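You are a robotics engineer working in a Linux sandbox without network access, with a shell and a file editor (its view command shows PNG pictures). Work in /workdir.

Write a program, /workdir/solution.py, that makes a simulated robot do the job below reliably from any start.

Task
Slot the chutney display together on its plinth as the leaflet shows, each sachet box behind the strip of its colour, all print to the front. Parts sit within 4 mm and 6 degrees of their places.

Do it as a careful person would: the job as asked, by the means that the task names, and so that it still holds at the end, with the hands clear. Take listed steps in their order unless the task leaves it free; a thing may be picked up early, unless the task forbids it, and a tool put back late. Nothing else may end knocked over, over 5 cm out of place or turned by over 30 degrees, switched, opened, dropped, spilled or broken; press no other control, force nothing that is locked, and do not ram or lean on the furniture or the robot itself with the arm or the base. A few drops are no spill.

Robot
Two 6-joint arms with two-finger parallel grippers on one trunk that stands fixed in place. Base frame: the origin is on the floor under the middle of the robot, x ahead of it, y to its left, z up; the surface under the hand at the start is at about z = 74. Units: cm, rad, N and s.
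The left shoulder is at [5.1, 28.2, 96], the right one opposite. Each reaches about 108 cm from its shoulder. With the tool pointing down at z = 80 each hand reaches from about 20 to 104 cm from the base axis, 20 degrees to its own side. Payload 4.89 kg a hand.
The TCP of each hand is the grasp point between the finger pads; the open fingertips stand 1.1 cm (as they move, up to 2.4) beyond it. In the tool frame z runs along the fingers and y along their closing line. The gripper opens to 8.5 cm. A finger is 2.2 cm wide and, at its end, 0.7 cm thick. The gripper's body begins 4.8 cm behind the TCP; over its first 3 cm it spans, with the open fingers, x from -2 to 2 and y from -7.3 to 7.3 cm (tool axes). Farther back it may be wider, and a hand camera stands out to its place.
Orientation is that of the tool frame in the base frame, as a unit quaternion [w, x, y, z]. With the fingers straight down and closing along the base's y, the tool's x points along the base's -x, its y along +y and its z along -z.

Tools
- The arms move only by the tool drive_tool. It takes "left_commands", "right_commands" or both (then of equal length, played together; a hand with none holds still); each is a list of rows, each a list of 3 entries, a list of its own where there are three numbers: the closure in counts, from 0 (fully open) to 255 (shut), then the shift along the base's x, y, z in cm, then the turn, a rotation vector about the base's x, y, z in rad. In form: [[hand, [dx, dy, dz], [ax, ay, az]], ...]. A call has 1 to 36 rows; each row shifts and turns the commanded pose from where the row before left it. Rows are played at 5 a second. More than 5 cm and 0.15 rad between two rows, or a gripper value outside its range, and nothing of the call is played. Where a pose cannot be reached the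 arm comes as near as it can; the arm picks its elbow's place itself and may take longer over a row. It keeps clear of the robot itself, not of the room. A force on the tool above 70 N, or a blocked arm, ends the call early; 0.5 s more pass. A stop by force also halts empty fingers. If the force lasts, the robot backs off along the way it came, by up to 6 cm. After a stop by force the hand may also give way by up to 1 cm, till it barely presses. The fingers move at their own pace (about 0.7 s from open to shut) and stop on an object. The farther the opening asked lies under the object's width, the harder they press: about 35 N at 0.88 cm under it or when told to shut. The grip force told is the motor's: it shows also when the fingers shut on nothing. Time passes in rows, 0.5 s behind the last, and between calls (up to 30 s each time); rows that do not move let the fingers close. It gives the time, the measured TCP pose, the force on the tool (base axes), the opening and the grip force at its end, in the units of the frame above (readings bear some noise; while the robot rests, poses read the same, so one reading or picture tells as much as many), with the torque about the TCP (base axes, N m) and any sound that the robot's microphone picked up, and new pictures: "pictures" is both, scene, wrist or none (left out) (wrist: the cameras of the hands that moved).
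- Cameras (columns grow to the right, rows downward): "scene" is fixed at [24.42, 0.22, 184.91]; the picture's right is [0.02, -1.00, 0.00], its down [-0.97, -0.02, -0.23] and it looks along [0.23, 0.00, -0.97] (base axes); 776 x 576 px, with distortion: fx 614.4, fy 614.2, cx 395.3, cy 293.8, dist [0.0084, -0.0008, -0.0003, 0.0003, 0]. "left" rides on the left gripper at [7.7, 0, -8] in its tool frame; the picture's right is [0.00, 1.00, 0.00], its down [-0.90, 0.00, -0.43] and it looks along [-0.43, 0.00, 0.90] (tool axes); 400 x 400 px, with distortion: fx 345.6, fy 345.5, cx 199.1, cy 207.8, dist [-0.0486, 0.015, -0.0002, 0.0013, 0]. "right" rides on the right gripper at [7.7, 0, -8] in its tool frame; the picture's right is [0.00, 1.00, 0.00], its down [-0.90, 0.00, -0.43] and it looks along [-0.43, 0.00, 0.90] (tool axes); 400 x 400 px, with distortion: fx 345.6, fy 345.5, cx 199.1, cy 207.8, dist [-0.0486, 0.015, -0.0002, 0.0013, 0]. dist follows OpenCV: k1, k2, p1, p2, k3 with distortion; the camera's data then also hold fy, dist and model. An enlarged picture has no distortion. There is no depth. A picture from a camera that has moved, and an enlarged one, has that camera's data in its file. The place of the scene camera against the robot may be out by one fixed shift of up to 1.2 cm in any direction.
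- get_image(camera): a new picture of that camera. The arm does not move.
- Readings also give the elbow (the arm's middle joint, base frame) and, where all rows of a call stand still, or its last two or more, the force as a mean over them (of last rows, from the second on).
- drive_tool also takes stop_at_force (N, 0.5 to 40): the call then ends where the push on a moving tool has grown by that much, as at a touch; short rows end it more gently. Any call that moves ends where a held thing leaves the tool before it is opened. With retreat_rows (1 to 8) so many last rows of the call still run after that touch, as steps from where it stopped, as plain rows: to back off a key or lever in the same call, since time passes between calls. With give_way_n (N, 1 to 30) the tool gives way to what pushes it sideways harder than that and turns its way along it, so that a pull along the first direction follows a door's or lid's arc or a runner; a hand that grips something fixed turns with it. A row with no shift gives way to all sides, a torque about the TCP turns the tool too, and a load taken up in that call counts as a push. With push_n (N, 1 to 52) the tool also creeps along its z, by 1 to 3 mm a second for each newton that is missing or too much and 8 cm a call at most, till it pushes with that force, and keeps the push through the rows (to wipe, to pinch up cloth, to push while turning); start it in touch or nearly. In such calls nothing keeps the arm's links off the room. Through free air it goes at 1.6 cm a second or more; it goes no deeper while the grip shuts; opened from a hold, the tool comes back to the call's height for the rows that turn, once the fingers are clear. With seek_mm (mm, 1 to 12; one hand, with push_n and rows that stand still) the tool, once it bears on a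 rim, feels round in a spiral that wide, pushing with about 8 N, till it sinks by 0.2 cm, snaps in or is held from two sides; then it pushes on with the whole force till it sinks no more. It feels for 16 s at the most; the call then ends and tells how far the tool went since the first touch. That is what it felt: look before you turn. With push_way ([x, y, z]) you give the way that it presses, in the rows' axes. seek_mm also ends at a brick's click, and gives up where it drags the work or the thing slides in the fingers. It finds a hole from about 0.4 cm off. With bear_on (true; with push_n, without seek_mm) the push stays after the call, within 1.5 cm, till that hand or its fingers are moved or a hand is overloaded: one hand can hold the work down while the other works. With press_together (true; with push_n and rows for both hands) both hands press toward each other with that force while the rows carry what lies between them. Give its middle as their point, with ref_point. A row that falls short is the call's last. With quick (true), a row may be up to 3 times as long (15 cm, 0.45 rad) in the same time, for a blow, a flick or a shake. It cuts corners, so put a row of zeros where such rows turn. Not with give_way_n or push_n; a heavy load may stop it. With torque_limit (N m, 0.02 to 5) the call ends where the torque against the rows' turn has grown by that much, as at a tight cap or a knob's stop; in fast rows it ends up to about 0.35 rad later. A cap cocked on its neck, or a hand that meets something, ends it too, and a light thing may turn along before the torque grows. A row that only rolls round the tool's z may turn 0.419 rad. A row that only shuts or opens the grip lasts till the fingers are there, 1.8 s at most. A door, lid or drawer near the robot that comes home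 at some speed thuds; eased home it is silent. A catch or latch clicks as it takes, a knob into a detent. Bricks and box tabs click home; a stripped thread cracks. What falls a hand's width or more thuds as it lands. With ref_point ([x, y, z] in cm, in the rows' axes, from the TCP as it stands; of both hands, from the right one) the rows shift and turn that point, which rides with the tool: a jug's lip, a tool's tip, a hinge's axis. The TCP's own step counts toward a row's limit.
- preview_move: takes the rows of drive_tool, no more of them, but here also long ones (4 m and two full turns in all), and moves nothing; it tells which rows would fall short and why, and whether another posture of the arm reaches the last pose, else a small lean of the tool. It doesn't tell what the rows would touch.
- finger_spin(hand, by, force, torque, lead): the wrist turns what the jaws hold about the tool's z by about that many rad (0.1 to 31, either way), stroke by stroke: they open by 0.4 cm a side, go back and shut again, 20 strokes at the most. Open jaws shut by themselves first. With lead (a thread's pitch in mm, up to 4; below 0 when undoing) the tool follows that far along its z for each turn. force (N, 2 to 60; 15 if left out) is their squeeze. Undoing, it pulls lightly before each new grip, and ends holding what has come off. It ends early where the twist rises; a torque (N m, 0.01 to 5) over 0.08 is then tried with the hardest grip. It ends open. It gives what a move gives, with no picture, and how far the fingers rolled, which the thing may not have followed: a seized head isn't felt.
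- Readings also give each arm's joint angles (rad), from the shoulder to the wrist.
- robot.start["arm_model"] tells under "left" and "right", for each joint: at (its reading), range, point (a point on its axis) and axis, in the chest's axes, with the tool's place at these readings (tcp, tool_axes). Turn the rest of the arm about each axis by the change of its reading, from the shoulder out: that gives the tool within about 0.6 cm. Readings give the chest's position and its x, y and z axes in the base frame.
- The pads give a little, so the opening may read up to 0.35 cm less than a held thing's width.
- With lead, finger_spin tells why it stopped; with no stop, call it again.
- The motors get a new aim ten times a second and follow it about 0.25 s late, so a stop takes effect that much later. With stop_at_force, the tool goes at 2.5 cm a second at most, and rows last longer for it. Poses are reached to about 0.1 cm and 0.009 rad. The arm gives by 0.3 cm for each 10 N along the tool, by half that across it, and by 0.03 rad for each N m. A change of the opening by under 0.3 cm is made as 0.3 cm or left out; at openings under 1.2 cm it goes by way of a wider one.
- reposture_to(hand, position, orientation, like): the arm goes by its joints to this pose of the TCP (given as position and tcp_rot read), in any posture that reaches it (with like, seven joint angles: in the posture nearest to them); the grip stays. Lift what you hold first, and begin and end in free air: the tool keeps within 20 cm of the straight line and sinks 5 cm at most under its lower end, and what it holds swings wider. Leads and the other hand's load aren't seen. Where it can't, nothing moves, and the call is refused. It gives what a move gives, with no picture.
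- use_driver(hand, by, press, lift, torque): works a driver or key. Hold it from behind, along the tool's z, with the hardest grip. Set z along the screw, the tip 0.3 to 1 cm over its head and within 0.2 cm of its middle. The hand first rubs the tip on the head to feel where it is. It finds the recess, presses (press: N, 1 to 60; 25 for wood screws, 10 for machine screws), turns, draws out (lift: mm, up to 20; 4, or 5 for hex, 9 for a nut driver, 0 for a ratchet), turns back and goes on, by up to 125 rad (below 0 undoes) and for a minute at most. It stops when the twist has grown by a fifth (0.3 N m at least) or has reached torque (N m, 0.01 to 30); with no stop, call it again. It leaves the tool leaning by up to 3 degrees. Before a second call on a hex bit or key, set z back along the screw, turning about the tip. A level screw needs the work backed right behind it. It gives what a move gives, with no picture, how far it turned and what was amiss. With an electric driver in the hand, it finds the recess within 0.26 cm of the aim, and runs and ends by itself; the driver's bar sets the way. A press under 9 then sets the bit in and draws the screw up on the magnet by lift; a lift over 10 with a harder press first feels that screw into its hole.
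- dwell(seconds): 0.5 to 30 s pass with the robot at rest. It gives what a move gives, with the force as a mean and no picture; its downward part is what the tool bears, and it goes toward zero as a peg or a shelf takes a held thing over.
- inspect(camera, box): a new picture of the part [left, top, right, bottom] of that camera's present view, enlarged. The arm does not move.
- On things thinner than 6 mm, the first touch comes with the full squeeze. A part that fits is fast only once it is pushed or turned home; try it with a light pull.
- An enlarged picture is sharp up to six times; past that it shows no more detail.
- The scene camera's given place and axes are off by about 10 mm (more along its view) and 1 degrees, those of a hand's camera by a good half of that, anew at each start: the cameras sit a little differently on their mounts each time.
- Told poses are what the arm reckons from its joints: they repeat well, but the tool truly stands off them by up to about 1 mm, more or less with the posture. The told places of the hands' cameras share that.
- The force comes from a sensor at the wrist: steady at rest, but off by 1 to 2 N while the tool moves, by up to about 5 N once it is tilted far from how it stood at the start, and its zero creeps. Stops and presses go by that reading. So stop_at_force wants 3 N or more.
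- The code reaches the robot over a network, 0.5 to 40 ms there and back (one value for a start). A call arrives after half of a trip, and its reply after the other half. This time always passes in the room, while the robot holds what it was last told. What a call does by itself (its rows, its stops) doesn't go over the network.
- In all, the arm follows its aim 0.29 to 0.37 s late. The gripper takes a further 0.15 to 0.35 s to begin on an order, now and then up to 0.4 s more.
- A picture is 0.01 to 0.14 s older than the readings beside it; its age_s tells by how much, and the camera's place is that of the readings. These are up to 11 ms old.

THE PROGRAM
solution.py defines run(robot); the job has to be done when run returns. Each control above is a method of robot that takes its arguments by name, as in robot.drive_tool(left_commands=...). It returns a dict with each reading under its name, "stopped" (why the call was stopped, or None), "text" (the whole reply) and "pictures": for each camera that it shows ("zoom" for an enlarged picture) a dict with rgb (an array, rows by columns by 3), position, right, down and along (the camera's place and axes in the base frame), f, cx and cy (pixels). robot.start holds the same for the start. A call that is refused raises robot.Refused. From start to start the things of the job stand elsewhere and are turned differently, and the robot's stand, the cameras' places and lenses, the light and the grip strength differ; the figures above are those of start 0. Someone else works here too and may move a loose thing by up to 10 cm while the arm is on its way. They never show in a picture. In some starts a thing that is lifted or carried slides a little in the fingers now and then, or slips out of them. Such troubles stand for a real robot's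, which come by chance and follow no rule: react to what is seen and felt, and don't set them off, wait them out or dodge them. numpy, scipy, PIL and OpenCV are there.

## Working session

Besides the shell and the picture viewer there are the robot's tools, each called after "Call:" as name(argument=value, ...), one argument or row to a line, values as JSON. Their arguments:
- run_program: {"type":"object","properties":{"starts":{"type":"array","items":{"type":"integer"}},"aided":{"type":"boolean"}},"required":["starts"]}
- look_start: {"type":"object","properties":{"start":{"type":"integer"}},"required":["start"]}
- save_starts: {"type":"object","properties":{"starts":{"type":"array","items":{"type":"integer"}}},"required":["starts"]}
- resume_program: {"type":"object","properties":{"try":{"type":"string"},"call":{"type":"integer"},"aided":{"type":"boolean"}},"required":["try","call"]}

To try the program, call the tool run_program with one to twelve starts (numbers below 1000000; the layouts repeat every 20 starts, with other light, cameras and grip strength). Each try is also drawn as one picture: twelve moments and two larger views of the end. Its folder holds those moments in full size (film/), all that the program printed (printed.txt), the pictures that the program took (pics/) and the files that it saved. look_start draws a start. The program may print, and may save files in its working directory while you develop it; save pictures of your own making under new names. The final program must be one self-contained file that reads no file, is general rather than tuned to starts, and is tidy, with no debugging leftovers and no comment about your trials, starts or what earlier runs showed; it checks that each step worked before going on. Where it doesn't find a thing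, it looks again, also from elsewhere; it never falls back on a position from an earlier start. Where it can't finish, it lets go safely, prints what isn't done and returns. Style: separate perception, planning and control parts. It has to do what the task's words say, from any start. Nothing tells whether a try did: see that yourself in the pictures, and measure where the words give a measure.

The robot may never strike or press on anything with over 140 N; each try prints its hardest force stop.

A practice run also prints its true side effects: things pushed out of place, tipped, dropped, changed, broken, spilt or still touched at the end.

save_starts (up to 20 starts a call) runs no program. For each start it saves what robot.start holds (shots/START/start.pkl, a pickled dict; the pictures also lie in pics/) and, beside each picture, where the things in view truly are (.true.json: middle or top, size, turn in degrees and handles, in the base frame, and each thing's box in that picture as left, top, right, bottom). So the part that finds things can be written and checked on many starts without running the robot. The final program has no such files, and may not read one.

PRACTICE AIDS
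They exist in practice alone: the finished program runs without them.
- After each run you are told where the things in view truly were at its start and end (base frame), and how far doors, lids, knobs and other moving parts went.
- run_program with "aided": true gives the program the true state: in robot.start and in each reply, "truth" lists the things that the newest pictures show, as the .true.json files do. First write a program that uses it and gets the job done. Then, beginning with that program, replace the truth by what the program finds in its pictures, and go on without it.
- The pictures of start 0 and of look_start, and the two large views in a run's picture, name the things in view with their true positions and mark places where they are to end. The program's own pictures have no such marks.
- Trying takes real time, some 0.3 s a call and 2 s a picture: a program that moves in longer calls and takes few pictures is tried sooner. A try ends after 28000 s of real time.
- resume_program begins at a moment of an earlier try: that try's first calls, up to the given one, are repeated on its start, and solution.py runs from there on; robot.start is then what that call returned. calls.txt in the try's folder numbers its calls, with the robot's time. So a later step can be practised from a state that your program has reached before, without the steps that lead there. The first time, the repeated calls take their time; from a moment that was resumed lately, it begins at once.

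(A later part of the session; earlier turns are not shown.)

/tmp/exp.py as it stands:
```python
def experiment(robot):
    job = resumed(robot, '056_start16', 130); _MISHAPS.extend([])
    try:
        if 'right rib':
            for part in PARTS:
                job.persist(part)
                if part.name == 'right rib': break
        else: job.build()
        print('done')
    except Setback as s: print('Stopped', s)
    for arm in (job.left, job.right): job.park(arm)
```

Call:
run_program(
  starts=[41,42,43,44,45,47],
)

```text
start 41: the program ran to its end; ended at 1009 s after 650 calls; force stops 0; side effects: none; picture: runs/060_start41/film.png
truly, at the start (base frame, cm): display plinth middle [58.7, -7.1, 75.2], turned -89.0 degrees; stepped rib middle [61.6, 29.6, 84.0], turned -85.0 degrees; stepped rib middle [66.6, 30.0, 84.0], turned -85.0 degrees; stepped rib middle [71.6, 30.4, 84.0], turned -85.0 degrees; display tread middle [42.5, -34.8, 75.6], turned -86.0 degrees; orange front strip middle [46.7, 28.2, 77.6], turned -85.0 degrees; mango sachet box middle [66.6, -31.5, 76.8], turned -97.0 degrees; display tread middle [50.8, -34.2, 75.6], turned -86.0 degrees; green front strip middle [51.7, 28.7, 77.6], turned -85.0 degrees; mint sachet box middle [40.8, 6.9, 76.8], turned -85.0 degrees; display tread middle [59.0, -33.7, 75.6], turned -86.0 degrees; purple front strip middle [41.7, 27.8, 77.6], turned -85.0 degrees; date sachet box middle [72.5, -32.0, 76.8], turned -90.0 degrees; red header board middle [56.7, 29.1, 81.1], turned -85.0 degrees; star flag middle [69.6, -44.5, 85.2], turned -88.0 degrees; tread rest middle [50.8, -34.2, 74.7], turned -86.0 degrees
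truly, at the end (base frame, cm): display plinth middle [58.7, -7.1, 75.2], turned -89.0 degrees; stepped rib middle [58.9, -14.6, 83.9], turned 1.0 degrees; stepped rib middle [58.7, 0.4, 83.9], turned 1.0 degrees; stepped rib middle [58.8, -7.1, 83.9], turned 1.0 degrees; display tread middle [52.5, -7.2, 80.6], turned -89.0 degrees; orange front strip middle [49.8, -7.2, 79.8], turned -89.0 degrees; mango sachet box middle [66.6, -31.5, 76.8], turned -97.0 degrees; display tread middle [58.5, -7.1, 85.1], turned -89.0 degrees; green front strip middle [52.2, 27.7, 77.6], turned -86.0 degrees; mint sachet box middle [40.8, 6.9, 76.8], turned -85.0 degrees; display tread middle [64.5, -7.1, 89.6], turned -89.0 degrees; purple front strip middle [42.2, 27.0, 77.6], turned -86.0 degrees; date sachet box middle [72.5, -32.0, 76.8], turned -90.0 degrees; red header board middle [56.7, 27.9, 81.1], turned -86.0 degrees; star flag middle [69.6, -44.5, 85.2], turned -88.0 degrees; coriander sauce bottle middle [51.2, -59.2, 84.2], turned -55.0 degrees
Stopped: the green strip failed, as the fingers touched something on their way in.
Not in place: green strip, purple strip, orange box, green box, purple box, header, flag

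start 42: the program ran to its end; ended at 814 s after 521 calls; force stops 0; side effects: none; picture: runs/060_start42/film.png
truly, at the start (base frame, cm): display plinth middle [60.4, -5.8, 75.2], turned -96.0 degrees; stepped rib middle [69.8, 28.9, 84.0], turned -85.0 degrees; stepped rib middle [74.7, 29.4, 84.0], turned -85.0 degrees; stepped rib middle [79.7, 29.9, 84.0], turned -85.0 degrees; display tread middle [41.3, -34.5, 75.6], turned -94.0 degrees; orange front strip middle [54.8, 27.5, 77.6], turned -85.0 degrees; mango sachet box middle [66.1, -29.9, 76.8], turned -85.0 degrees; display tread middle [49.6, -35.1, 75.6], turned -94.0 degrees; green front strip middle [59.8, 28.0, 77.6], turned -85.0 degrees; mint sachet box middle [41.2, -10.4, 76.8], turned 79.0 degrees; display tread middle [57.8, -35.7, 75.6], turned -94.0 degrees; purple front strip middle [49.9, 27.0, 77.6], turned -85.0 degrees; date sachet box middle [72.5, -32.0, 76.8], turned -90.0 degrees; red header board middle [64.8, 28.5, 81.1], turned -85.0 degrees; star flag middle [65.6, -42.7, 85.2], turned -115.0 degrees; tread rest middle [49.6, -35.1, 74.7], turned -94.0 degrees
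truly, at the end (base frame, cm): display plinth middle [60.3, -5.8, 75.2], turned -96.0 degrees; stepped rib middle [61.2, 1.7, 83.9], turned -6.0 degrees; stepped rib middle [60.4, -5.8, 83.9], turned -6.0 degrees; stepped rib middle [59.6, -13.2, 83.9], turned -6.0 degrees; display tread middle [54.2, -5.1, 80.6], turned -96.0 degrees; orange front strip middle [51.5, -4.8, 79.8], turned -96.0 degrees; mango sachet box middle [54.0, -5.0, 83.7], turned -96.0 degrees; display tread middle [60.1, -5.7, 85.1], turned -96.0 degrees; green front strip middle [57.4, -5.5, 84.3], turned -96.0 degrees; mint sachet box middle [60.1, -5.8, 88.2], turned -96.0 degrees; display tread middle [66.0, -6.4, 89.6], turned -96.0 degrees; purple front strip middle [63.4, -6.1, 88.8], turned -96.0 degrees; date sachet box middle [66.1, -6.5, 92.7], turned -96.0 degrees; red header board middle [69.3, -6.7, 95.9], turned -96.0 degrees; star flag middle [52.8, -17.0, 85.2], turned -96.0 degrees; coriander sauce bottle middle [51.2, -59.2, 84.2], turned -55.0 degrees
The display is built.

start 43: the program ran to its end; ended at 996 s after 656 calls; force stops 0; side effects: none; picture: runs/060_start43/film.png
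truly, at the start (base frame, cm): display plinth middle [54.2, 2.4, 75.2], turned -82.0 degrees; stepped rib middle [58.6, 32.8, 84.0], turned -89.0 degrees; stepped rib middle [63.6, 32.9, 84.0], turned -89.0 degrees; stepped rib middle [68.6, 32.9, 84.0], turned -89.0 degrees; display tread middle [35.5, -29.0, 75.6], turned -92.0 degrees; orange front strip middle [43.6, 32.6, 77.6], turned -89.0 degrees; mango sachet box middle [61.1, -25.5, 76.8], turned -83.0 degrees; display tread middle [43.8, -29.3, 75.6], turned -92.0 degrees; green front strip middle [48.6, 32.7, 77.6], turned -89.0 degrees; mint sachet box middle [33.3, 7.1, 76.8], turned -87.0 degrees; display tread middle [52.1, -29.5, 75.6], turned -92.0 degrees; purple front strip middle [38.6, 32.6, 77.6], turned -89.0 degrees; date sachet box middle [66.7, -24.5, 76.8], turned -88.0 degrees; red header board middle [53.6, 32.8, 81.1], turned -89.0 degrees; star flag middle [62.2, -41.4, 85.2], turned -77.0 degrees; board stand middle [53.6, 32.8, 75.0], turned -89.0 degrees
truly, at the end (base frame, cm): display plinth middle [54.0, 2.3, 75.2], turned -83.0 degrees; stepped rib middle [53.1, 9.7, 83.9], turned 7.0 degrees; stepped rib middle [54.0, 2.3, 83.9], turned 8.0 degrees; stepped rib middle [55.0, -5.2, 83.9], turned 8.0 degrees; display tread middle [47.8, 1.5, 80.6], turned -82.0 degrees; orange front strip middle [45.1, 1.1, 79.8], turned -83.0 degrees; mango sachet box middle [47.8, 1.6, 83.7], turned -82.0 degrees; display tread middle [53.7, 2.3, 85.1], turned -83.0 degrees; green front strip middle [51.1, 1.9, 84.3], turned -82.0 degrees; mint sachet box middle [53.7, 2.3, 88.2], turned -82.0 degrees; display tread middle [59.7, 3.0, 89.6], turned -83.0 degrees; purple front strip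 middle [57.0, 2.7, 88.8], turned -82.0 degrees; date sachet box middle [59.7, 3.1, 92.7], turned -82.0 degrees; red header board middle [63.0, 3.4, 95.9], turned -82.0 degrees; star flag middle [49.3, -10.3, 85.2], turned -83.0 degrees; coriander sauce bottle middle [46.2, -54.2, 84.2], turned -55.0 degrees
The display is built.

start 44: the program ran to its end; ended at 1032 s after 701 calls; force stops 0; side effects: none; picture: runs/060_start44/film.png
truly, at the start (base frame, cm): display plinth middle [57.8, 3.4, 75.2], turned -95.0 degrees; stepped rib middle [66.1, 38.3, 84.0], turned -74.0 degrees; stepped rib middle [70.9, 39.7, 84.0], turned -74.0 degrees; stepped rib middle [75.7, 41.0, 84.0], turned -74.0 degrees; display tread middle [42.3, -24.7, 75.6], turned -99.0 degrees; orange front strip middle [51.7, 34.2, 77.6], turned -74.0 degrees; mango sachet box middle [66.0, -21.9, 76.8], turned -89.0 degrees; display tread middle [50.5, -26.0, 75.6], turned -99.0 degrees; green front strip middle [56.5, 35.6, 77.6], turned -74.0 degrees; mint sachet box middle [40.1, 2.7, 76.8], turned -99.0 degrees; display tread middle [58.7, -27.4, 75.6], turned -99.0 degrees; purple front strip middle [46.9, 32.9, 77.6], turned -74.0 degrees; date sachet box middle [71.8, -20.1, 76.8], turned -89.0 degrees; red header board middle [61.3, 37.0, 81.1], turned -74.0 degrees; star flag middle [66.6, -35.4, 85.2], turned -100.0 degrees; tread rest middle [50.5, -26.0, 74.7], turned -99.0 degrees
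truly, at the end (base frame, cm): display plinth middle [57.8, 3.4, 75.2], turned -95.0 degrees; stepped rib middle [58.4, 10.8, 83.9], turned -5.0 degrees; stepped rib middle [57.7, 3.4, 83.9], turned -5.0 degrees; stepped rib middle [57.1, -4.1, 83.9], turned -5.0 degrees; display tread middle [51.5, 3.9, 80.6], turned -95.0 degrees; orange front strip middle [48.8, 4.1, 79.8], turned -95.0 degrees; mango sachet box middle [51.4, 3.9, 83.7], turned -95.0 degrees; display tread middle [57.5, 3.4, 85.1], turned -95.0 degrees; green front strip middle [54.8, 3.6, 84.3], turned -95.0 degrees; mint sachet box middle [57.4, 3.4, 88.2], turned -95.0 degrees; display tread middle [63.4, 2.9, 89.6], turned -95.0 degrees; purple front strip middle [60.8, 3.1, 88.8], turned -95.0 degrees; date sachet box middle [63.4, 2.8, 92.7], turned -95.0 degrees; red header board middle [66.7, 2.6, 95.9], turned -95.0 degrees; star flag middle [50.6, -8.4, 85.2], turned -95.0 degrees; coriander sauce bottle middle [51.2, -49.2, 84.2], turned -55.0 degrees
The display is built.

start 45: the program ran to its end; ended at 935 s after 581 calls; force stops 0; side effects: none; picture: runs/060_start45/film.png
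truly, at the start (base frame, cm): display plinth middle [61.8, -6.2, 75.2], turned -88.0 degrees; stepped rib middle [62.4, 24.5, 84.0], turned -88.0 degrees; stepped rib middle [67.4, 24.7, 84.0], turned -88.0 degrees; stepped rib middle [72.4, 24.9, 84.0], turned -88.0 degrees; display tread middle [43.3, -33.1, 75.6], turned -92.0 degrees; orange front strip middle [47.4, 23.9, 77.6], turned -88.0 degrees; mango sachet box middle [67.0, -31.2, 76.8], turned -93.0 degrees; display tread middle [51.6, -33.5, 75.6], turned -92.0 degrees; green front strip middle [52.4, 24.1, 77.6], turned -88.0 degrees; mint sachet box middle [42.1, -1.1, 76.8], turned 118.0 degrees; display tread middle [59.9, -33.8, 75.6], turned -92.0 degrees; purple front strip middle [42.4, 23.7, 77.6], turned -88.0 degrees; date sachet box middle [72.0, -31.3, 76.8], turned -89.0 degrees; red header board middle [57.4, 24.3, 81.1], turned -88.0 degrees; star flag middle [67.2, -45.7, 85.2], turned -75.0 degrees; board stand middle [57.4, 24.3, 75.0], turned -88.0 degrees
truly, at the end (base frame, cm): display plinth middle [61.8, -6.2, 75.2], turned -88.0 degrees; stepped rib middle [61.5, 1.3, 83.9], turned 2.0 degrees; stepped rib middle [61.8, -6.2, 83.9], turned 2.0 degrees; stepped rib middle [62.1, -13.7, 83.9], turned 2.0 degrees; display tread middle [55.4, -6.4, 80.6], turned -88.0 degrees; orange front strip middle [52.8, -6.5, 79.8], turned -88.0 degrees; mango sachet box middle [55.5, -6.4, 83.7], turned -88.0 degrees; display tread middle [61.4, -6.2, 85.1], turned -88.0 degrees; green front strip middle [58.8, -6.3, 84.3], turned -88.0 degrees; mint sachet box middle [61.4, -6.1, 88.1], turned -88.0 degrees; display tread middle [67.4, -6.0, 89.6], turned -88.0 degrees; purple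 front strip middle [64.8, -6.1, 88.8], turned -88.0 degrees; date sachet box middle [67.5, -6.0, 92.7], turned -88.0 degrees; red header board middle [70.7, -5.9, 95.9], turned -88.0 degrees; star flag middle [56.0, -18.4, 85.2], turned -88.0 degrees; coriander sauce bottle middle [51.2, -59.2, 84.2], turned -55.0 degrees
The display is built.

start 47: the program ran to its end; ended at 1047 s after 646 calls; force stops 0; side effects: none; picture: runs/060_start47/film.png
truly, at the start (base frame, cm): display plinth middle [60.2, 13.5, 75.2], turned -96.0 degrees; stepped rib middle [60.8, 43.2, 84.0], turned -94.0 degrees; stepped rib middle [65.7, 42.8, 84.0], turned -94.0 degrees; stepped rib middle [70.7, 42.5, 84.0], turned -94.0 degrees; display tread middle [41.7, -21.7, 75.6], turned -76.0 degrees; orange front strip middle [45.8, 44.2, 77.6], turned -94.0 degrees; mango sachet box middle [67.4, -17.7, 76.8], turned -89.0 degrees; display tread middle [49.8, -19.7, 75.6], turned -76.0 degrees; green front strip middle [50.8, 43.9, 77.6], turned -94.0 degrees; mint sachet box middle [41.8, 9.6, 76.8], turned 80.0 degrees; display tread middle [57.8, -17.6, 75.6], turned -76.0 degrees; purple front strip middle [40.8, 44.5, 77.6], turned -94.0 degrees; date sachet box middle [72.5, -17.0, 76.8], turned -90.0 degrees; red header board middle [55.8, 43.5, 81.1], turned -94.0 degrees; star flag middle [69.8, -32.0, 85.2], turned -93.0 degrees; tread rest middle [49.8, -19.7, 74.7], turned -76.0 degrees
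truly, at the end (base frame, cm): display plinth middle [60.2, 13.5, 75.2], turned -96.0 degrees; stepped rib middle [61.0, 20.9, 83.9], turned -6.0 degrees; stepped rib middle [60.2, 13.5, 83.9], turned -6.0 degrees; stepped rib middle [59.4, 6.0, 83.9], turned -6.0 degrees; display tread middle [53.9, 14.1, 80.6], turned -96.0 degrees; orange front strip middle [51.2, 14.4, 79.8], turned -96.0 degrees; mango sachet box middle [53.9, 14.2, 83.7], turned -96.0 degrees; display tread middle [59.9, 13.4, 85.1], turned -96.0 degrees; green front strip middle [57.2, 13.8, 84.3], turned -96.0 degrees; mint sachet box middle [59.8, 13.5, 88.2], turned -96.0 degrees; display tread middle [65.8, 12.9, 89.6], turned -96.0 degrees; purple front strip middle [63.2, 13.1, 88.8], turned -96.0 degrees; date sachet box middle [65.8, 12.7, 92.7], turned -96.0 degrees; red header board middle [69.1, 12.5, 95.9], turned -96.0 degrees; star flag middle [52.6, 2.4, 85.2], turned -96.0 degrees; coriander sauce bottle middle [51.2, -44.2, 84.2], turned -55.0 degrees
The display is built.
```

View /workdir/runs/060_start41/film.png

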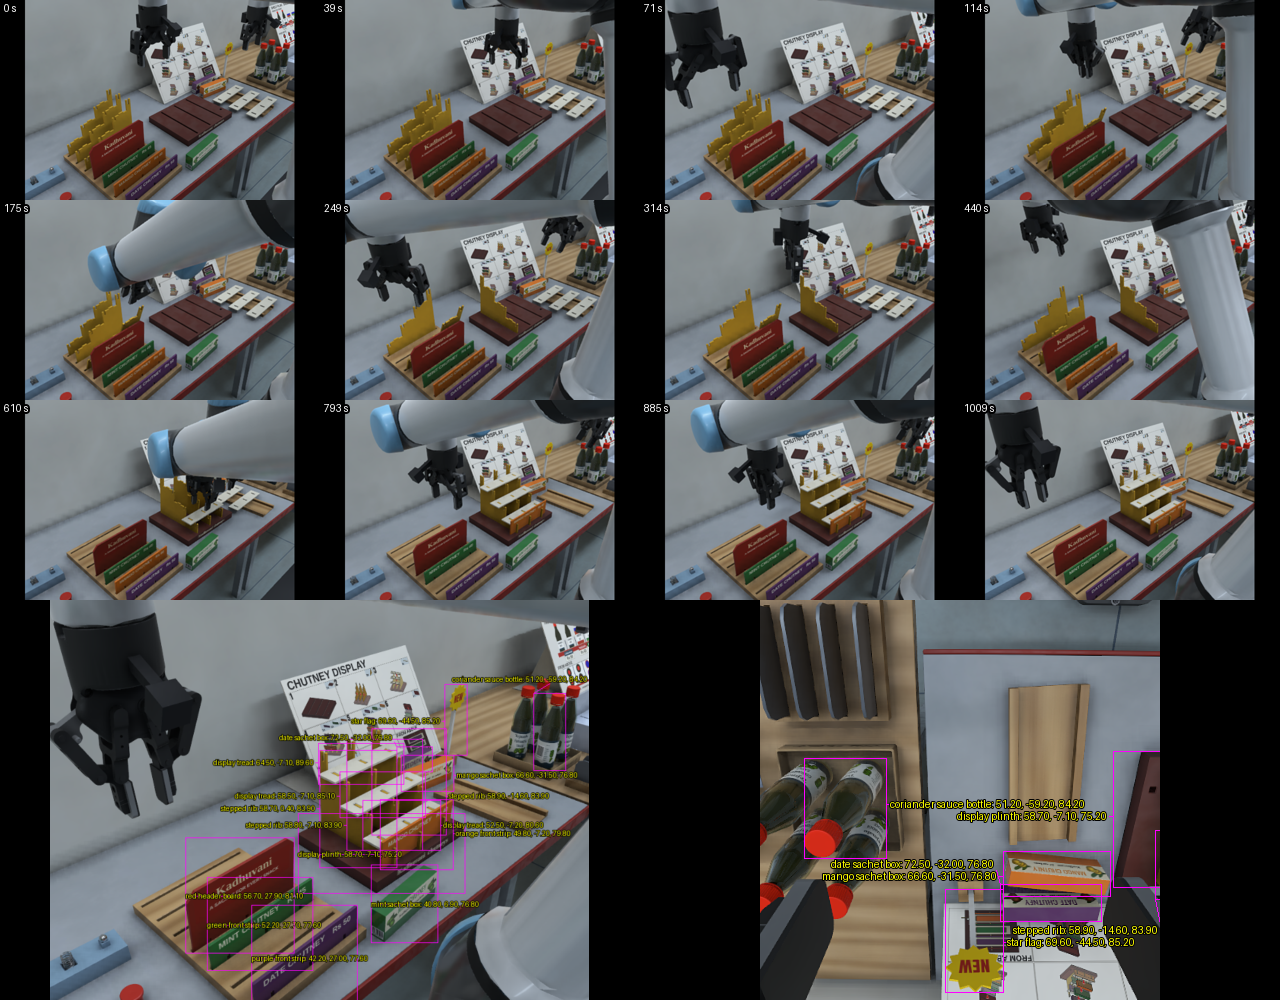

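```bash
cd /workdir && cat dev/check.py && cat runs/060_start41/printed.txt && ls runs/060_start41 && wc -l runs/060_start41/calls.txt && head -5 runs/060_start41/calls.txt | cut -c1-250; cat dev/rs.sh; cat build.sh; ls src dev
```

```text
import re,sys,numpy as np
# reads 'START: end line' text; prints each part's worst offset from its place in the plinth's frame
PL={'display tread':[(0,-6.3,5.4),(0,-0.3,9.9),(0,5.7,14.4)],'stepped rib':[(-7.5,0,8.7),(0,0,8.7),(7.5,0,8.7)],
'orange front strip':[(0,-9,4.55)],'green front strip':[(0,-3,9.05)],'purple front strip':[(0,3,13.55)],
'mango sachet box':[(0,-6.3,8.45)],'mint sachet box':[(0,-0.3,12.95)],'date sachet box':[(0,5.7,17.45)],'red header board':[(0,9,20.65)],'star flag':[(12,-6.15,9.95)]}
for line in sys.stdin:
    if ':' not in line: continue
    tag,rest=line.split(':',1)
    T=[(n.strip(),np.array(eval(c)),float(y)) for n,c,y in re.findall(r'([a-z ]+) middle (\[.*?\]), turned (\S+)',rest)]
    _,p,yaw=T[0]; best=None
    for dy in np.linspace(-.5,.5,11):
        a=np.radians(yaw+dy); R=np.array([[np.cos(a),np.sin(a),0],[-np.sin(a),np.cos(a),0],[0,0,1]])
        e=[(min(np.linalg.norm(R@(c-p)-q) for q in PL[n]),n,abs((y-yaw-90*(n=='stepped rib')+180)%360-180)) for n,c,y in T if n in PL]
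        s=sum(x[0]**2 for x in e)
        if best is None or s<best[0]: best=(s,e)
    e=best[1]; print(tag,len(e),'parts; worst %.2f cm (%s); worst turn %.0f'%(*max(e)[:2],max(x[2] for x in e)))
Stopped: the green strip failed, as the fingers touched something on their way in.
Not in place: green strip, purple strip, orange box, green box, purple box, header, flag
calls.txt
film
film.png
pics
printed.txt
solution.py
650 runs/060_start41/calls.txt
1 0.1 s preview_move
2 1.7 s drive_tool
3 1.7 s preview_move
4 3.7 s drive_tool
5 5.9 s drive_tool
#!/bin/bash
# rs.sh RUN N "mishaps" [last part name]
cat > /tmp/exp.py <<X
def experiment(robot):
    job = resumed(robot, '$1', $2); _MISHAPS.extend([$3])
    try:
        if '$4':
            for part in PARTS:
                job.persist(part)
                if part.name == '$4': break
        else: job.build()
        print('done')
    except Setback as s: print('Stopped', s)
    for arm in (job.left, job.right): job.park(arm)
X
/workdir/build.sh dev /tmp/exp.py
#!/bin/bash
# build.sh dev  -> solution.py with logging;  build.sh final -> clean solution.py;  always dev/sol.py (clean)
cd /workdir; cat src/[0-9]*.py | grep -v '#DEV$' > dev/sol.py
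if [ "$1" = dev ]; then cat src/[0-9]*.py dev/snap.py dev/tail.py $2 > solution.py; fi
if [ "$1" = final ]; then cp dev/sol.py solution.py; fi
python3 -m py_compile dev/sol.py solution.py
dev:
__pycache__
cal1.py
cal2.py
check.py
data.py
ed.py
exp_a.py
exp_drop.py
exp_flag.py
exp_flag2.py
exp_slips.py
exp_two.py
explore_base.py
flagstat.py
geo1.py
geo2.py
geo3.py
lg.sh
mont.py
mounts.pkl
rect.py
rounds.py
rs.sh
scoopstat.py
sm.sh
snap.py
sol.py
t1.py
t2.py
tail.py
tb.py
tcal.py
tf.py
tf1.py
tf2.py
tf3.py
tf4.py
tf5.py
tfl.py
tl.py
tlow.py
tq.py
tr.py
tr2.py
ts.py
ts2.py
util.py

src:
00_head.py
10_geometry.py
20_kit.py
30_perception.py
35_fallen.py
40_planning.py
45_grasps.py
50_control.py
60_job.py
```

```bash
cd /workdir && sed -n 500,650p runs/060_start41/calls.txt | cut -c1-100 | paste - - - | column -t -s$'\t' | cut -c1-150; ls runs/060_start41/pics | grep -v json | tail -40 | paste - - - - - -
```

```text
484_right.png	488_zoom.png	489_right.png	492_zoom.png	493_right.png	499_zoom.png
503_right.png	507_right.png	512_left.png	516_right.png	520_left.png	524_right.png
529_zoom.png	534_left.png	542_zoom.png	543_left.png	548_zoom.png	549_left.png
552_zoom.png	553_left.png	560_zoom.png	565_left.png	575_zoom.png	580_left.png
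589_zoom.png	594_left.png	604_zoom.png	609_left.png	618_zoom.png	623_left.png
633_zoom.png	638_left.png	647_zoom.png	652_left.png	662_zoom.png	667_left.png
676_zoom.png	681_left.png	691_zoom.png	696_left.png		bash: column: command not found
```

```bash
cd /workdir && cat src/60_job.py
```

```text
# ======================================================================================
# The job
# ======================================================================================

TABLE_GUESS = 74.0
FIRST_BACK = 70.0     # the greatest x to which an arm may come till the kit has been seen
BEHIND_PLINTH, BEHIND_KIT = 27.0, 10.0  # and from then on
CLEAR_HEIGHT = 24.0   # over the table: an empty hand travels at least this high
SURVEY_HEIGHT = 40.0
SURVEY_SPOTS = ((44, -5), (36, -32), (36, 30), (54, -40), (56, 30), (26, -5), (26, 26), (70, 34),
                (66, -28), (26, -35), (44, 10), (62, 0), (44, -52), (44, 48))
CALIBRATION_VIEWS = ((0, 25, 42), (0, 2, 34), (-70, 24, 37), (40, 24, 37), (-25, 42, 42))  # heading, slant, distance
HANDOVER_SPOTS = ((46, 0), (54, 0), (38, 0))
HEAVIEST_PART = 3.5
DRAG_FORCE = 4.0
ATTEMPTS, FLAG_ATTEMPTS, SHOVES = 10, 16, 5
NUDGES = ((0, 0), (0, 0), (0.12, 0), (-0.12, 0), (0, -0.12), (0, 0.12))
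FLAG_REST = pose((0, -0.1, 0.03), (-0.005, 0.014, 0))  # from its place: leaning lightly on the walls of its hole

# How far things may be from where they are expected: three shifts and three turns.
PLINTH_PLAY = (0.25, 0.25, 0.15, 0.0005, 0.0005, 0.008)
SEATED_PLAY = {
    RIBS: (0.04, 0.03, 0.02, 0.012, 0.001, 0.002),
    BOXES: (0.15, 0.1, 0.03, 0.002, 0.002, 0.008),
    FLAGS: (0.05, 0.05, 0.03, 0.03, 0.03, 0.008),
    **dict.fromkeys((TREADS, STRIPS, HEADERS), (0.15, 0.1, 0.03, 0.015, 0.002, 0.008)),
}
UNSEATED_PLAY = (0.4, 0.4, 0.4, 0.04, 0.04, 0.04)
OWN_VIEW_PLAY = (0.02, 0.02, 0.04, 0.0005, 0.0005, 0.0005)
OTHER_VIEW_PLAY = (0.12, 0.12, 0.12, 0.002, 0.002, 0.002)
HANDOVER_PLAY = (0.3, 0.3, 0.3, 0.02, 0.02, 0.02)


class PlinthMoved(Setback):
    """The display is not where it was."""


@dataclass(eq=False)
class Stray:
    """A part that is neither in its holder nor known to be in its place."""
    part: Part
    body: Body        # where it was last known to be
    home: np.ndarray  # where it stood in its holder
    views: list = ()  # those that show it there; none while it is lost


class Job:
    """What is known of the table, and the steps that build the display."""

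    def __init__(self, robot):
        readings = dict(robot.start)
        self.left, self.right = (Arm(robot, readings, name) for name in ("left", "right"))
        self.plinth = self.stand = self.sides = self.front = None
        self.back = FIRST_BACK
        self.loose, self.strays = [], []
        self.placed, self.homes = {}, {}
        self.setbacks, self.tried = 0, []  # with the present part

    # ---- What stands where ----

    @property
    def table(self):
        return self.plinth.pose[2, 3] if self.plinth else TABLE_GUESS

    @property
    def display(self):
        return ([self.plinth] if self.plinth else []) + list(self.placed.values())

    @property
    def scene(self):
        return self.display + self.loose + [stray.body for stray in self.strays if stray.views]

    @property
    def floor(self):
        """The height under which a looking hand does not go."""
        return max([self.table + CLEAR_HEIGHT] + [body.corners[:, 2].max() + 2 for body in self.scene])

    @property
    def all_located(self):
        return not self.missing() and all(stray.views for stray in self.strays)

    def loose_like(self, part):
        return list(filter(part.looks_like, self.loose))

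    def site(self, body):
        """The room for a hand that works on the body."""
        others = [other for other in self.scene + [self.stand] if other and other is not body]
        return Site(self.table, self.sides, self.front, self.back, nearest_first(others, body.centre))

    def near(self, body):
        """The loose body and its neighbours."""
        return [other for other in self.loose if np.linalg.norm(other.centre - body.centre) < 9]

    def missing(self):
        """For each sort of part that is still needed but not located, one such part and their number."""
        needed, in_hand = {}, [arm.load.part for arm in (self.left, self.right) if arm.load]
        for part in PARTS:
            if part not in self.placed and part not in in_hand:
                needed.setdefault((part.kind, part.colour), []).append(part)
        known = self.loose + [stray.body for stray in self.strays]
        counts = [(parts[0], len(parts) - sum(map(parts[0].looks_like, known))) for parts in needed.values()]
        return [(part, count) for part, count in counts if count > 0]

    def rib_offsets(self, part):
        """How far each rib is out, through its lean and its play, where the part meets it."""
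        _, y, z = part.place[:3, 3]
        points = [np.array([x, y, z + part.kind.entry]) for x in RIB_PLACES]
        return np.array([apply(self.placed[rib].chain[1].T @ inverse(rib.place), point) - point
                         for rib, point in zip(PARTS, points)])

    def place_of(self, part):
        """Where the part belongs now: what the ribs carry goes with them."""
        if part.kind in (RIBS, FLAGS) or len(self.placed) < len(RIB_PLACES):
            return self.plinth.pose @ part.place
        offsets = self.rib_offsets(part)
        return self.plinth.pose @ shifted(part.place, (offsets.min(0) + offsets.max(0)) * (0.5, 0.5, 0))

    # ---- Getting about ----

    def other(self, arm):
        return self.right if arm is self.left else self.left

    def path_to(self, arm, goal):
        top = highest_near(arm.aim[:3, 3], goal[:3, 3], 12, self.scene)
        lowest = swept(hand_points(0), arm.aim, goal)[:, 2].min()
        return route(arm.aim, goal, max(self.table + CLEAR_HEIGHT, top + 2) + 0.6 - lowest)

    def travel(self, arm, goals):
        """Takes an empty hand to the first of the poses that it can reach and that has room behind it."""
        for goal in goals:
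            if reach_ahead(goal, FULLY_OPEN) > self.back:
                continue
            if np.all(np.abs(difference(goal, arm.aim)) < (0.15,) * 3 + (0.015,) * 3):
                return
            self.make_room(self.other(arm), goal, 19)
            path = self.path_to(arm, goal)
            if arm.can_reach(path):
                return arm.go(path)
        raise OutOfReach(f"the {arm.name} arm could not reach")

    def descend(self, arm, goal):
        """Takes an empty hand to over the goal, and down to it with care."""
        self.make_room(self.other(arm), goal)
        arm.go(self.path_to(arm, goal)[:2])
        if not arm.move([goal], APPROACH, guard=6):
            raise Setback("the hand touched something on its way down")

    def arms_for(self, spot):
        """Both arms, the one on the spot's side first."""
        beside = spot[1] - self.plinth.centre[1]
        left = spot[1] > 5 if abs(beside) < 17 else beside > 0
        return (self.left, self.right) if left else (self.right, self.left)

    def park(self, arm):
        arm.go(self.path_to(arm, tool_pose((42, 46 * arm.side, self.table + SURVEY_HEIGHT))))

    def make_room(self, arm, spot, distance=34):
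        """Parks an empty hand that is near the spot or beyond it."""
        offset = arm.aim[:2, 3] - spot[:2, 3]
        if not arm.load and (np.linalg.norm(offset) < distance or offset[1] * arm.side < 0):
            self.park(arm)

    def look(self, arm, points=None):
        other = self.other(arm)
        screens = [arm.outline(), other.outline(), Body(CAMERA, None, Joint(other.pose))]
        return View(arm.picture(points), arm.mount, screens, arm.tint)

    def survey_views(self):
        """Yields views of the table from one spot after the other."""
        for x, y in SURVEY_SPOTS:
            arm = self.left if y > 0 else self.right
            goal = tool_pose((min(x, self.back - 10), y, self.table + SURVEY_HEIGHT))
            self.make_room(self.other(arm), goal, 28)
            if arm.can_reach(self.path_to(arm, goal)):
                self.travel(arm, [goal])
                arm.set_opening(FULLY_OPEN)
                yield self.look(arm)

    def views_round(self, spot):
        """Views of a spot on the table from all round."""
        arm, other = self.arms_for(spot)
        self.make_room(other, pose(spot), 45)
        arm.set_opening(FULLY_OPEN)
        views = []
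        for heading in np.radians((-120, -60, 0, 60, 120)):
            with contextlib.suppress(OutOfReach):
                self.travel(arm, [viewpoint(spot + 3 * UP, heading, np.radians(slant), 42, self.floor)
                                  for slant in (30, 18)])
                views.append(self.look(arm))
        return views

    # ---- Finding things ----

    def set_up(self):
        """Finds the plinth and calibrates both hand cameras on it."""
        for arm in (self.left, self.right):
            self.travel(arm, [tool_pose((44, 22 * arm.side, self.table + SURVEY_HEIGHT))])
        for view in self.survey_views():
            self.plinth = find_plinth(view, TABLE_GUESS)
            if self.plinth:
                self.back = self.plinth.centre[0] + BEHIND_PLINTH
                if all(self.calibrate(arm) for arm in (self.right, self.left)):
                    return
            self.plinth, self.back = None, FIRST_BACK
        raise Setback("the plinth was not found")

    def calibrate(self, arm):
        self.make_room(self.other(arm), self.plinth.pose, 45)
        views = []
        for heading, slant, distance in CALIBRATION_VIEWS:
            target = apply(self.plinth.pose, (0, 0, PLINTH_TOP))
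            self.travel(arm, [viewpoint(target, np.radians(heading * arm.side + turn), np.radians(slant), distance,
                                        self.floor) for turn in (0, 20, -20, 45, -45)])
            views.append(self.look(arm))
        self.travel(arm, [tool_pose(self.plinth.pose[:3, 3] + (3, 0, PLINTH_TOP + 6))])
        views.append(self.look(arm))
        arm.mount.T = np.eye(4)
        arm.tint = np.median([view.tint for view in views], axis=0)
        ok = calibrate(views, arm.mount, self.plinth)  #DEV
        log("calibrated", arm.name, ok, difference(np.eye(4), arm.mount.T), show(self.plinth)); return ok  #DEV
        return calibrate(views, arm.mount, self.plinth)

    def search(self, view):
        """Adds the missing parts that the view shows to the loose ones."""
        while found := find(view, self.missing(), self.table, self.scene):
            self.loose += found
        log("search: missing", [(p.name, n) for p, n in self.missing()])  #DEV

    def survey(self, part=None):
        """Looks over the table till this part, or else every part, is located."""
        for view in self.survey_views():
            self.search(view)
            if not self.missing() or (part and self.loose_like(part)):
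                return

    def resurvey(self, spot):
        """Forgets the loose parts round a spot and finds them anew. Those that no longer stand count as strays."""
        forgotten = [body for body in self.loose if np.linalg.norm(body.centre - spot) < 32]
        self.loose = [body for body in self.loose if body not in forgotten]
        self.survey()
        for part, count in self.missing():
            for body in nearest_first(filter(part.looks_like, forgotten), spot)[:count]:
                self.strays.append(Stray(part, body, body.pose))

    def mislaid(self, part, body):
        """The setback for a loose body that is not as it was seen. After an earlier setback it counts as a stray."""
        if self.setbacks:
            self.loose.remove(body)
            self.strays.append(Stray(part, body, body.pose))
        self.resurvey(body.centre)
        return Setback("it was no longer where it had been seen")

    def inspect(self, arm, part, body):
        """Looks at a loose part afresh, measures it and reads which way its print faces. Returns the view.

        A tread has no print and counts as facing like the plinth. After repeated setbacks it looks from elsewhere.
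        """
        arm.set_opening(FULLY_OPEN)
        self.make_room(self.other(arm), body.pose)
        goals = inspection_poses(body, self.floor)
        self.travel(arm, goals[self.setbacks // 2:] + goals)
        if self.missing():
            self.search(self.look(arm))
        near = self.near(body)
        view = self.look(arm, np.vstack([other.corners for other in near]))
        found = refit([view], near, self.scene, (12, 8, 5, 3, 2))
        log("inspect", show(body), body in found, len(found), len(near))  #DEV
        if body not in found:
            raise self.mislaid(part, body)
        if body.shape.print_area and not face_print_forward(view, body, self.scene):
            raise Setback("its print could not be made out")
        if body.shape is TREAD and body.pose[:3, 0] @ self.plinth.pose[:3, 0] < 0:
            body.chain[0].T = body.pose @ HALF_TURN
        return view

    def leads(self, stray):
        """Yields spots where a stray part may lie: under where it was last, then wherever its colour shows."""
        yield stray.body.centre
        for view in self.survey_views():
            spots = patches_of(view, stray.part.colour, self.scene, self.table)
            spots.sort(key=lambda spot: np.linalg.norm(spot - stray.body.centre))
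            yield from (spot for spot in spots if spot[0] < self.back)

    def relocate(self, stray, spot, again=True):
        """Looks for a stray part from all round a spot, and again from round the part if it lies well off that."""
        spot = np.r_[spot[:2], self.table]
        views = self.views_round(spot)
        if len(views) < 2:
            return
        if stray.part.kind in BOARDS:
            self.stand = find_stand(views, stray.home, stray.part.colour, self.stand, self.table, self.scene)
        obstacles = self.site(stray.body).obstacles
        keep("locate", stray.part, stray.body.pose, views, obstacles, spot, _TRUTH)  #DEV
        body = locate(views, stray.part, stray.body.pose, obstacles, spot)
        log("LOCATED", stray.part.name, body and show(body), body and truth_error(self, body))  #DEV
        if body is None:
            return
        stray.body = body
        if again and np.linalg.norm((body.centre - spot)[:2]) > 12:
            return self.relocate(stray, body.centre, again=False)
        stray.views = views
        near = [other for other in self.loose if np.linalg.norm(other.centre - body.centre) < 16]
        for other in near:
            other.chain[0].loosen(lies_loose(other.shape))
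        fit(views, near + [body], obstacles, (7, 5, 3, 2))
        dump("relocate", views[::2], [Matches(v, b, obstacles, 2) for v in views[::2] for b in near + [body]])  #DEV

    def seek(self, stray):
        """Finds out how a stray part lies. One that has landed in its place is added to the display."""
        stray.views, searched = [], []
        for spot in self.leads(stray):
            if all(np.linalg.norm((spot - other)[:2]) > 12 for other in searched):
                searched.append(spot)
                self.relocate(stray, spot)
            if stray.views or len(searched) == ATTEMPTS:
< truncated lines 318-554 >
...in_hand)
            arm.move(route(arm.aim, tool, tool[2, 3] + MOST_SLIDE), APPROACH, guard=20)
            arm.check_load()
            tool = inverse(hover) @ arm.carrying(load.in_hand, hover)
            arm.move([T @ tool for T in way], CREEP, guard=kind.push)
            arm.check_load()
            log("put down", aside, pose6(inverse(spot) @ load.body.pose), arm.force)  #DEV
            if not same_spot(kind.shape, spot, load.body.pose, 0.7):
                self.check_hold(arm)
            if same_spot(kind.shape, spot, load.body.pose, 0.7):
                arm.release()
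                self.loose.append(stored(load.part, spot))
                return
        self.let_go(arm)

    def put_back(self, arm):
        """Takes the load back to its holder or, if it is held any way, to where it lay."""
        load = arm.load
        arm.check_load()
        if fit_to_set(load.grasp, load.home):
            self.carry(arm, raised(load.home, load.part.kind.sunk + 3))
            self.put_down(arm, [load.home])
        else:
            self.carry(arm, raised(load.origin, 2))

    def make_way(self, arm, strip):
        """Moves the header one slot away from a strip in the stand if it leaves the hand no room there."""
        header = next(part for part in PARTS if part.kind is HEADERS)
        for body in [body for body in filter(header.looks_like, self.scene) if crowds(body, strip)]:
            if body in self.loose:
                self.pick(arm, header, body)
                mishap(self, arm, "carry", [raised(arm.aim, 2)] * 2)  #DEV
            else:
                arm = self.rescue(header, next(stray for stray in self.strays if stray.body is body))
                self.carry(arm, raised(arm.load.home, 5))
            home = arm.load.home
            away = home[:3, 1] * np.sign(home[:3, 1] @ (home[:3, 3] - strip.centre))
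            self.put_down(arm, [shifted(home, STAND_PITCH * away), home])
            if not self.loose_like(header):
                raise Setback("the header did not go into another slot of the stand")

    # ---- Setting down ----

    def posts(self, arm, part):
        return watching_poses(arm.side, part, self.place_of(part), yaw_of(self.plinth.pose), self.floor)

    def watch(self, arm, part, skip=0):
        """Sends the free arm to where it sees the part's place, leaving out the first few such posts."""
        arm.set_opening(FULLY_OPEN)
        self.travel(arm, self.posts(arm, part)[skip:])

    def measure(self, arm, part, body):
        """Fits the display and a body by its place to both cameras' views. Returns whether the body is borne out.

        Where it is not, the other arm looks again from elsewhere.
        """
        watcher, plinth, joint = self.other(arm), self.plinth.chain[0], body.chain[1]
        expected = plinth.T, joint.T
        display_seen = False
        for skip in range(3):
            if skip:
                self.watch(watcher, part, skip)
            views = [self.look(watcher, np.vstack([body.corners, self.plinth.corners])), self.look(arm)]
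            for view, play in zip(views, (OTHER_VIEW_PLAY, OWN_VIEW_PLAY)):
                view.chain[0].loosen(play)
            plinth.loosen(PLINTH_PLAY)
            keep("measure", views, body, self.display, self.scene, _TRUTH)  #DEV
            matches = fit_with_display(views, body, self.display, self.scene)
            dump("measure", views, matches); log("   support", ["%.2f/%d" % support(matches, b, view=v) for b in (body, self.plinth) for v in views], "slip", pose6(inverse(joint.prior) @ joint.T), "plinth", pose6(inverse(plinth.prior) @ plinth.T), "view", pose6(inverse(views[0].chain[0].prior) @ views[0].chain[0].T)[:22])  #DEV
            log("   display %.2f" % support(matches, *self.display, view=views[0])[0], "cover %.2f" % coverage(views[0], body, self.scene), truth_error(self, body), "print", body.shape.print_area and print_share(views[0], body, self.scene))  #DEV
            if support(matches, *self.display, view=views[0])[0] > 0.55:
                display_seen = True
                if confirmed(views[:1], matches, body, self.scene):
                    if min(agrees(views[:1], body, self.scene) for agrees in (print_agrees, label_agrees)) < -0.5:
                        raise Setback("its print was the wrong way round")
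                    return True
            plinth.T, joint.T = expected
            log("NOTE not borne out")  #DEV
        if not display_seen:
            raise PlinthMoved("the plinth was no longer where it had been")
        return False

    def measure_load(self, arm):
        arm.check_load()
        if not self.measure(arm, arm.load.part, arm.load.body):
            raise Setback("it could not be made out in the hand")

    def line_up(self, arm, nudge):
        """Corrects the load's pose till it hovers over its place. Returns the tool's poses for the way in."""
        part, body = arm.load.part, arm.load.body
        for _ in range(5):
            self.measure_load(arm)
            way = [self.place_of(part) @ pose((*nudge, 0)) @ stage for stage in way_in(part.kind)]
            hover = way[0]
            miss = difference(hover, body.pose)
            log("line up", part.name, pose6(inverse(hover) @ body.pose), "ribs", self.rib_offsets(part)[:, 0] if part.kind not in (RIBS, FLAGS) else "")  #DEV
            tool = hover @ inverse(arm.load.in_hand)
            arm.move(up_and_over(arm.aim, tool), APPROACH, guard=6)
            if np.linalg.norm(miss[:3]) < 0.5 and np.linalg.norm(miss[3:]) < 0.025:
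                tool = arm.carrying(arm.load.in_hand, hover)
                return [stage @ inverse(hover) @ tool for stage in way]
        raise Setback("it could not be lined up with its place")

    def seat(self, arm):
        """Lowers the load into its place, trying again where it catches."""
        part, body = arm.load.part, arm.load.body
        kind = part.kind
        for nudge in NUDGES:
            hover, near, *way = self.line_up(arm, nudge)
            level = way[-1][2, 3] + 0.4
            if arm.move([hover, near], APPROACH, guard=6):
                arm.move(way, CREEP, guard=kind.push)
                log("lowered", part.name, "%.2f" % (arm.pose[2, 3] - level + 0.3), arm.readings[f"{arm.name}_contact_force"], arm.readings[f"{arm.name}_wrist_torque"])  #DEV
                if kind in (HEADERS, FLAGS) and arm.pose[2, 3] > level and arm.holding:
                    arm.feel_in(kind.push)
            arm.check_load()
            if arm.pose[2, 3] < level and self.measure(arm, part, body):
                log("seated?", pose6(inverse(self.place_of(part)) @ body.pose))  #DEV
                if sits(body, self.place_of(part)):
                    return
            log("NOTE again")  #DEV
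            arm.move([raised(arm.aim, hover[2, 3] - arm.aim[2, 3])], APPROACH, guard=25)
        raise Setback("it would not go into its place")

    def standing(self, part):
        """A body for the part as it stands on its own, about at its place."""
        play = SEATED_PLAY[FLAGS] if part.kind is FLAGS else UNSEATED_PLAY
        return Body(part.kind.shape, part.colour, self.plinth.chain[0], Joint(part.place, play))

    def settle_flag(self, arm):
        """Opens the fingers round the seated flag. Where it tips within the play of its hole, it is stood up again."""
        part, grasp, home = arm.load.part, arm.load.grasp, arm.load.home
        for chances, nudge in zip(reversed(range(FLAG_ATTEMPTS)), itertools.cycle(NUDGES)):
            goal = self.place_of(part) @ pose((*nudge, 0)) @ FLAG_REST
            erect = shifted(goal, (arm.load.body.pose - goal)[:3, 3])
            arm.move([T @ inverse(arm.load.in_hand) for T in (erect, raised(erect, 0.2), raised(goal, 0.3))],
                     CREEP, guard=12)
            arm.move([arm.carrying(arm.load.in_hand, goal)], CREEP, guard=12)
            log("stood up", pose6(inverse(self.place_of(arm.load.part)) @ arm.pose @ arm.load.in_hand), arm.force, arm.readings[f"{arm.name}_wrist_torque"])  #DEV
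            arm.set_opening(FLAGS.width + FLAGS.slack)
            arm.wait(4)
            flag = self.standing(part)
            seen = self.measure(arm, part, flag)
            log("free", seen, pose6(inverse(self.place_of(part)) @ flag.pose))  #DEV
            if not (chances and seen) or np.linalg.norm(flag.centre - apply(self.place_of(part), FLAG.centre)) < 0.3:
                return
            arm.move([flag.pose @ grasp.grip], CREEP, guard=4)
            arm.grip(part, grasp, home)
            self.measure_load(arm)

    def accept(self, arm, stray):
        """Adds a part to the display if it sits in its place on its own. Returns whether it does."""
        part, body = stray.part, self.standing(stray.part)
        seen = self.measure(arm, part, body)
        log("PLACED", part.name, seen, pose6(inverse(self.place_of(part)) @ body.pose))  #DEV
        if not seen or not sits(body, self.place_of(part)):
            return False
        body.chain[1].spread = np.array(SEATED_PLAY[part.kind])
        self.placed[part], self.homes[part] = body, stray.home
        self.strays.remove(stray)
        return True

    def review(self):
        """Looks the display over from both sides. Parts that have left their places count as strays."""
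        corners = np.vstack([body.corners for body in self.display])
        views = []
        for arm in (self.left, self.right):
            self.watch(arm, PARTS[-3])
            views.append(self.look(arm, corners))
            views[-1].chain[0].loosen(OTHER_VIEW_PLAY)
        self.plinth.chain[0].loosen(PLINTH_PLAY)
        matches = fit(views, self.display, self.scene, (7, 5, 3, 2))
        dump("review", views, matches)  #DEV
        for part, body in list(self.placed.items()):
            log("   review", part.name, "%.2f/%d" % support(matches, body), pose6(inverse(self.place_of(part)) @ body.pose), sits(body, self.place_of(part)))  #DEV
            in_place = support(matches, body)[0] > 0.5 and sits(body, self.place_of(part))
            if part.kind not in (RIBS, TREADS) and not in_place:
                del self.placed[part]
                self.strays.append(Stray(part, Body(body.shape, body.colour, Joint(body.pose)), self.homes[part]))

    # ---- The whole ----

    def can_wait(self, stray, part):
        """Whether a stray that gives trouble can be left for later, as another can go into the part's place."""
        way = [raised(self.place_of(part), height) for height in (0, 3, 6)]
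        return (self.setbacks > 1 and self.loose_like(part)
                and all(gap(part.kind.shape, T, stray.body.shape, stray.body.pose) > 0.5 for T in way))

    def take(self, part, swap_arms):
        """Takes a part of this sort, a stray one first. Returns the arm that holds it."""
        for stray in self.strays:
            if stray.views and part.looks_like(stray.body) and not self.can_wait(stray, part):
                return self.rescue(part, stray)
        body = self.choose(part)
        arm, watcher = self.arms_for(body.centre)[::-1 if swap_arms else 1]
        if part.kind is STRIPS:
            self.make_way(arm, body)
        if np.linalg.norm(self.posts(watcher, part)[0][:2, 3] - body.centre[:2]) > 36:
            self.watch(watcher, part)
        self.pick(arm, part, body)
        return arm

    def install(self, part, swap_arms):
        checkpoint(self, part.name)  #DEV
        for stray in list(self.strays):
            if not stray.views or part.looks_like(stray.body):
                self.seek(stray)
        if part in self.placed:
            return
        arm = self.take(part, swap_arms)
        self.carry(arm, self.place_of(part) @ way_in(part.kind)[0])
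        self.watch(self.other(arm), part)
        self.seat(arm)
        if part.kind is FLAGS:
            self.settle_flag(arm)
        if not self.accept(arm, self.let_go(arm)):
            raise Setback("it did not sit in its place after letting go")

    def get_clear(self, arm):
        """Raises an empty hand out of the work. Where the robot itself is in the way, it edges away from that."""
        for _ in range(ATTEMPTS):
            if arm.move([raised(arm.aim, max(self.floor + 3 - arm.aim[2, 3], 0))], CARRY, guard=10):
                return
            arm.move([shifted(arm.aim, (1.5, 1.5 * arm.side, 0.5))], APPROACH, guard=6)

    def recover(self):
        """Leaves both hands empty and clear of the work. What cannot be put back is lowered till it touches."""
        for arm in (self.left, self.right):
            if not arm.load and arm.aim[2, 3] < self.floor - 2:
                arm.move([backed(arm.aim, 6)], APPROACH, guard=8)
            if arm.load:
                with contextlib.suppress(Setback):
                    self.put_back(arm)
            if arm.load and arm.holding:
                arm.move([raised(arm.aim, self.table - arm.load.body.corners[:, 2].min())], APPROACH, guard=4)
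            if arm.load:
                self.let_go(arm)
            self.get_clear(arm)

    def persist(self, part):
        """Installs the part, starting afresh after each setback."""
        self.setbacks, self.tried, swap_arms = 0, [], False
        while part not in self.placed:
            try:
                self.install(part, swap_arms)
            except (Setback, ValueError) as setback:  # the latter where a fit has no solution
                log("SETBACK", part.name, setback)  #DEV
                trouble(self, part, setback)  #DEV
                self.setbacks += 1
                self.recover()
                if self.setbacks == ATTEMPTS:
                    raise Setback(f"the {part.name} failed, as {setback}")
                if isinstance(setback, PlinthMoved):
                    self.follow_plinth()
                swap_arms ^= isinstance(setback, OutOfReach)

    def take_stock(self):
        """Finds the plinth and the parts, and notes how far they spread."""
        self.set_up()
        self.survey()
        self.stand = full_stand(self.loose, self.table)
        log("stand", self.stand and self.stand.centre)  #DEV
        x, y, _ = np.vstack([body.corners for body in self.scene]).T
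        self.sides = y.min() - 3, y.max() + 3
        self.front, self.back = x.min() + 3, max(self.back, x.max() + BEHIND_KIT)

    def build(self):
        """Installs all parts, and again those that a last look finds out of place."""
        for part in PARTS:
            self.persist(part)
        self.review()
        for part in PARTS:
            self.persist(part)


def run(robot):
    job = Job(robot)
    try:
        job.take_stock()
        job.build()
        print("The display is built.")
    except Setback as setback:
        print(f"Stopped: {setback}.")
        print("Not in place:", ", ".join(part.name for part in PARTS if part not in job.placed))
    for arm in (job.left, job.right):
        with contextlib.suppress(Setback):
            job.park(arm)
```

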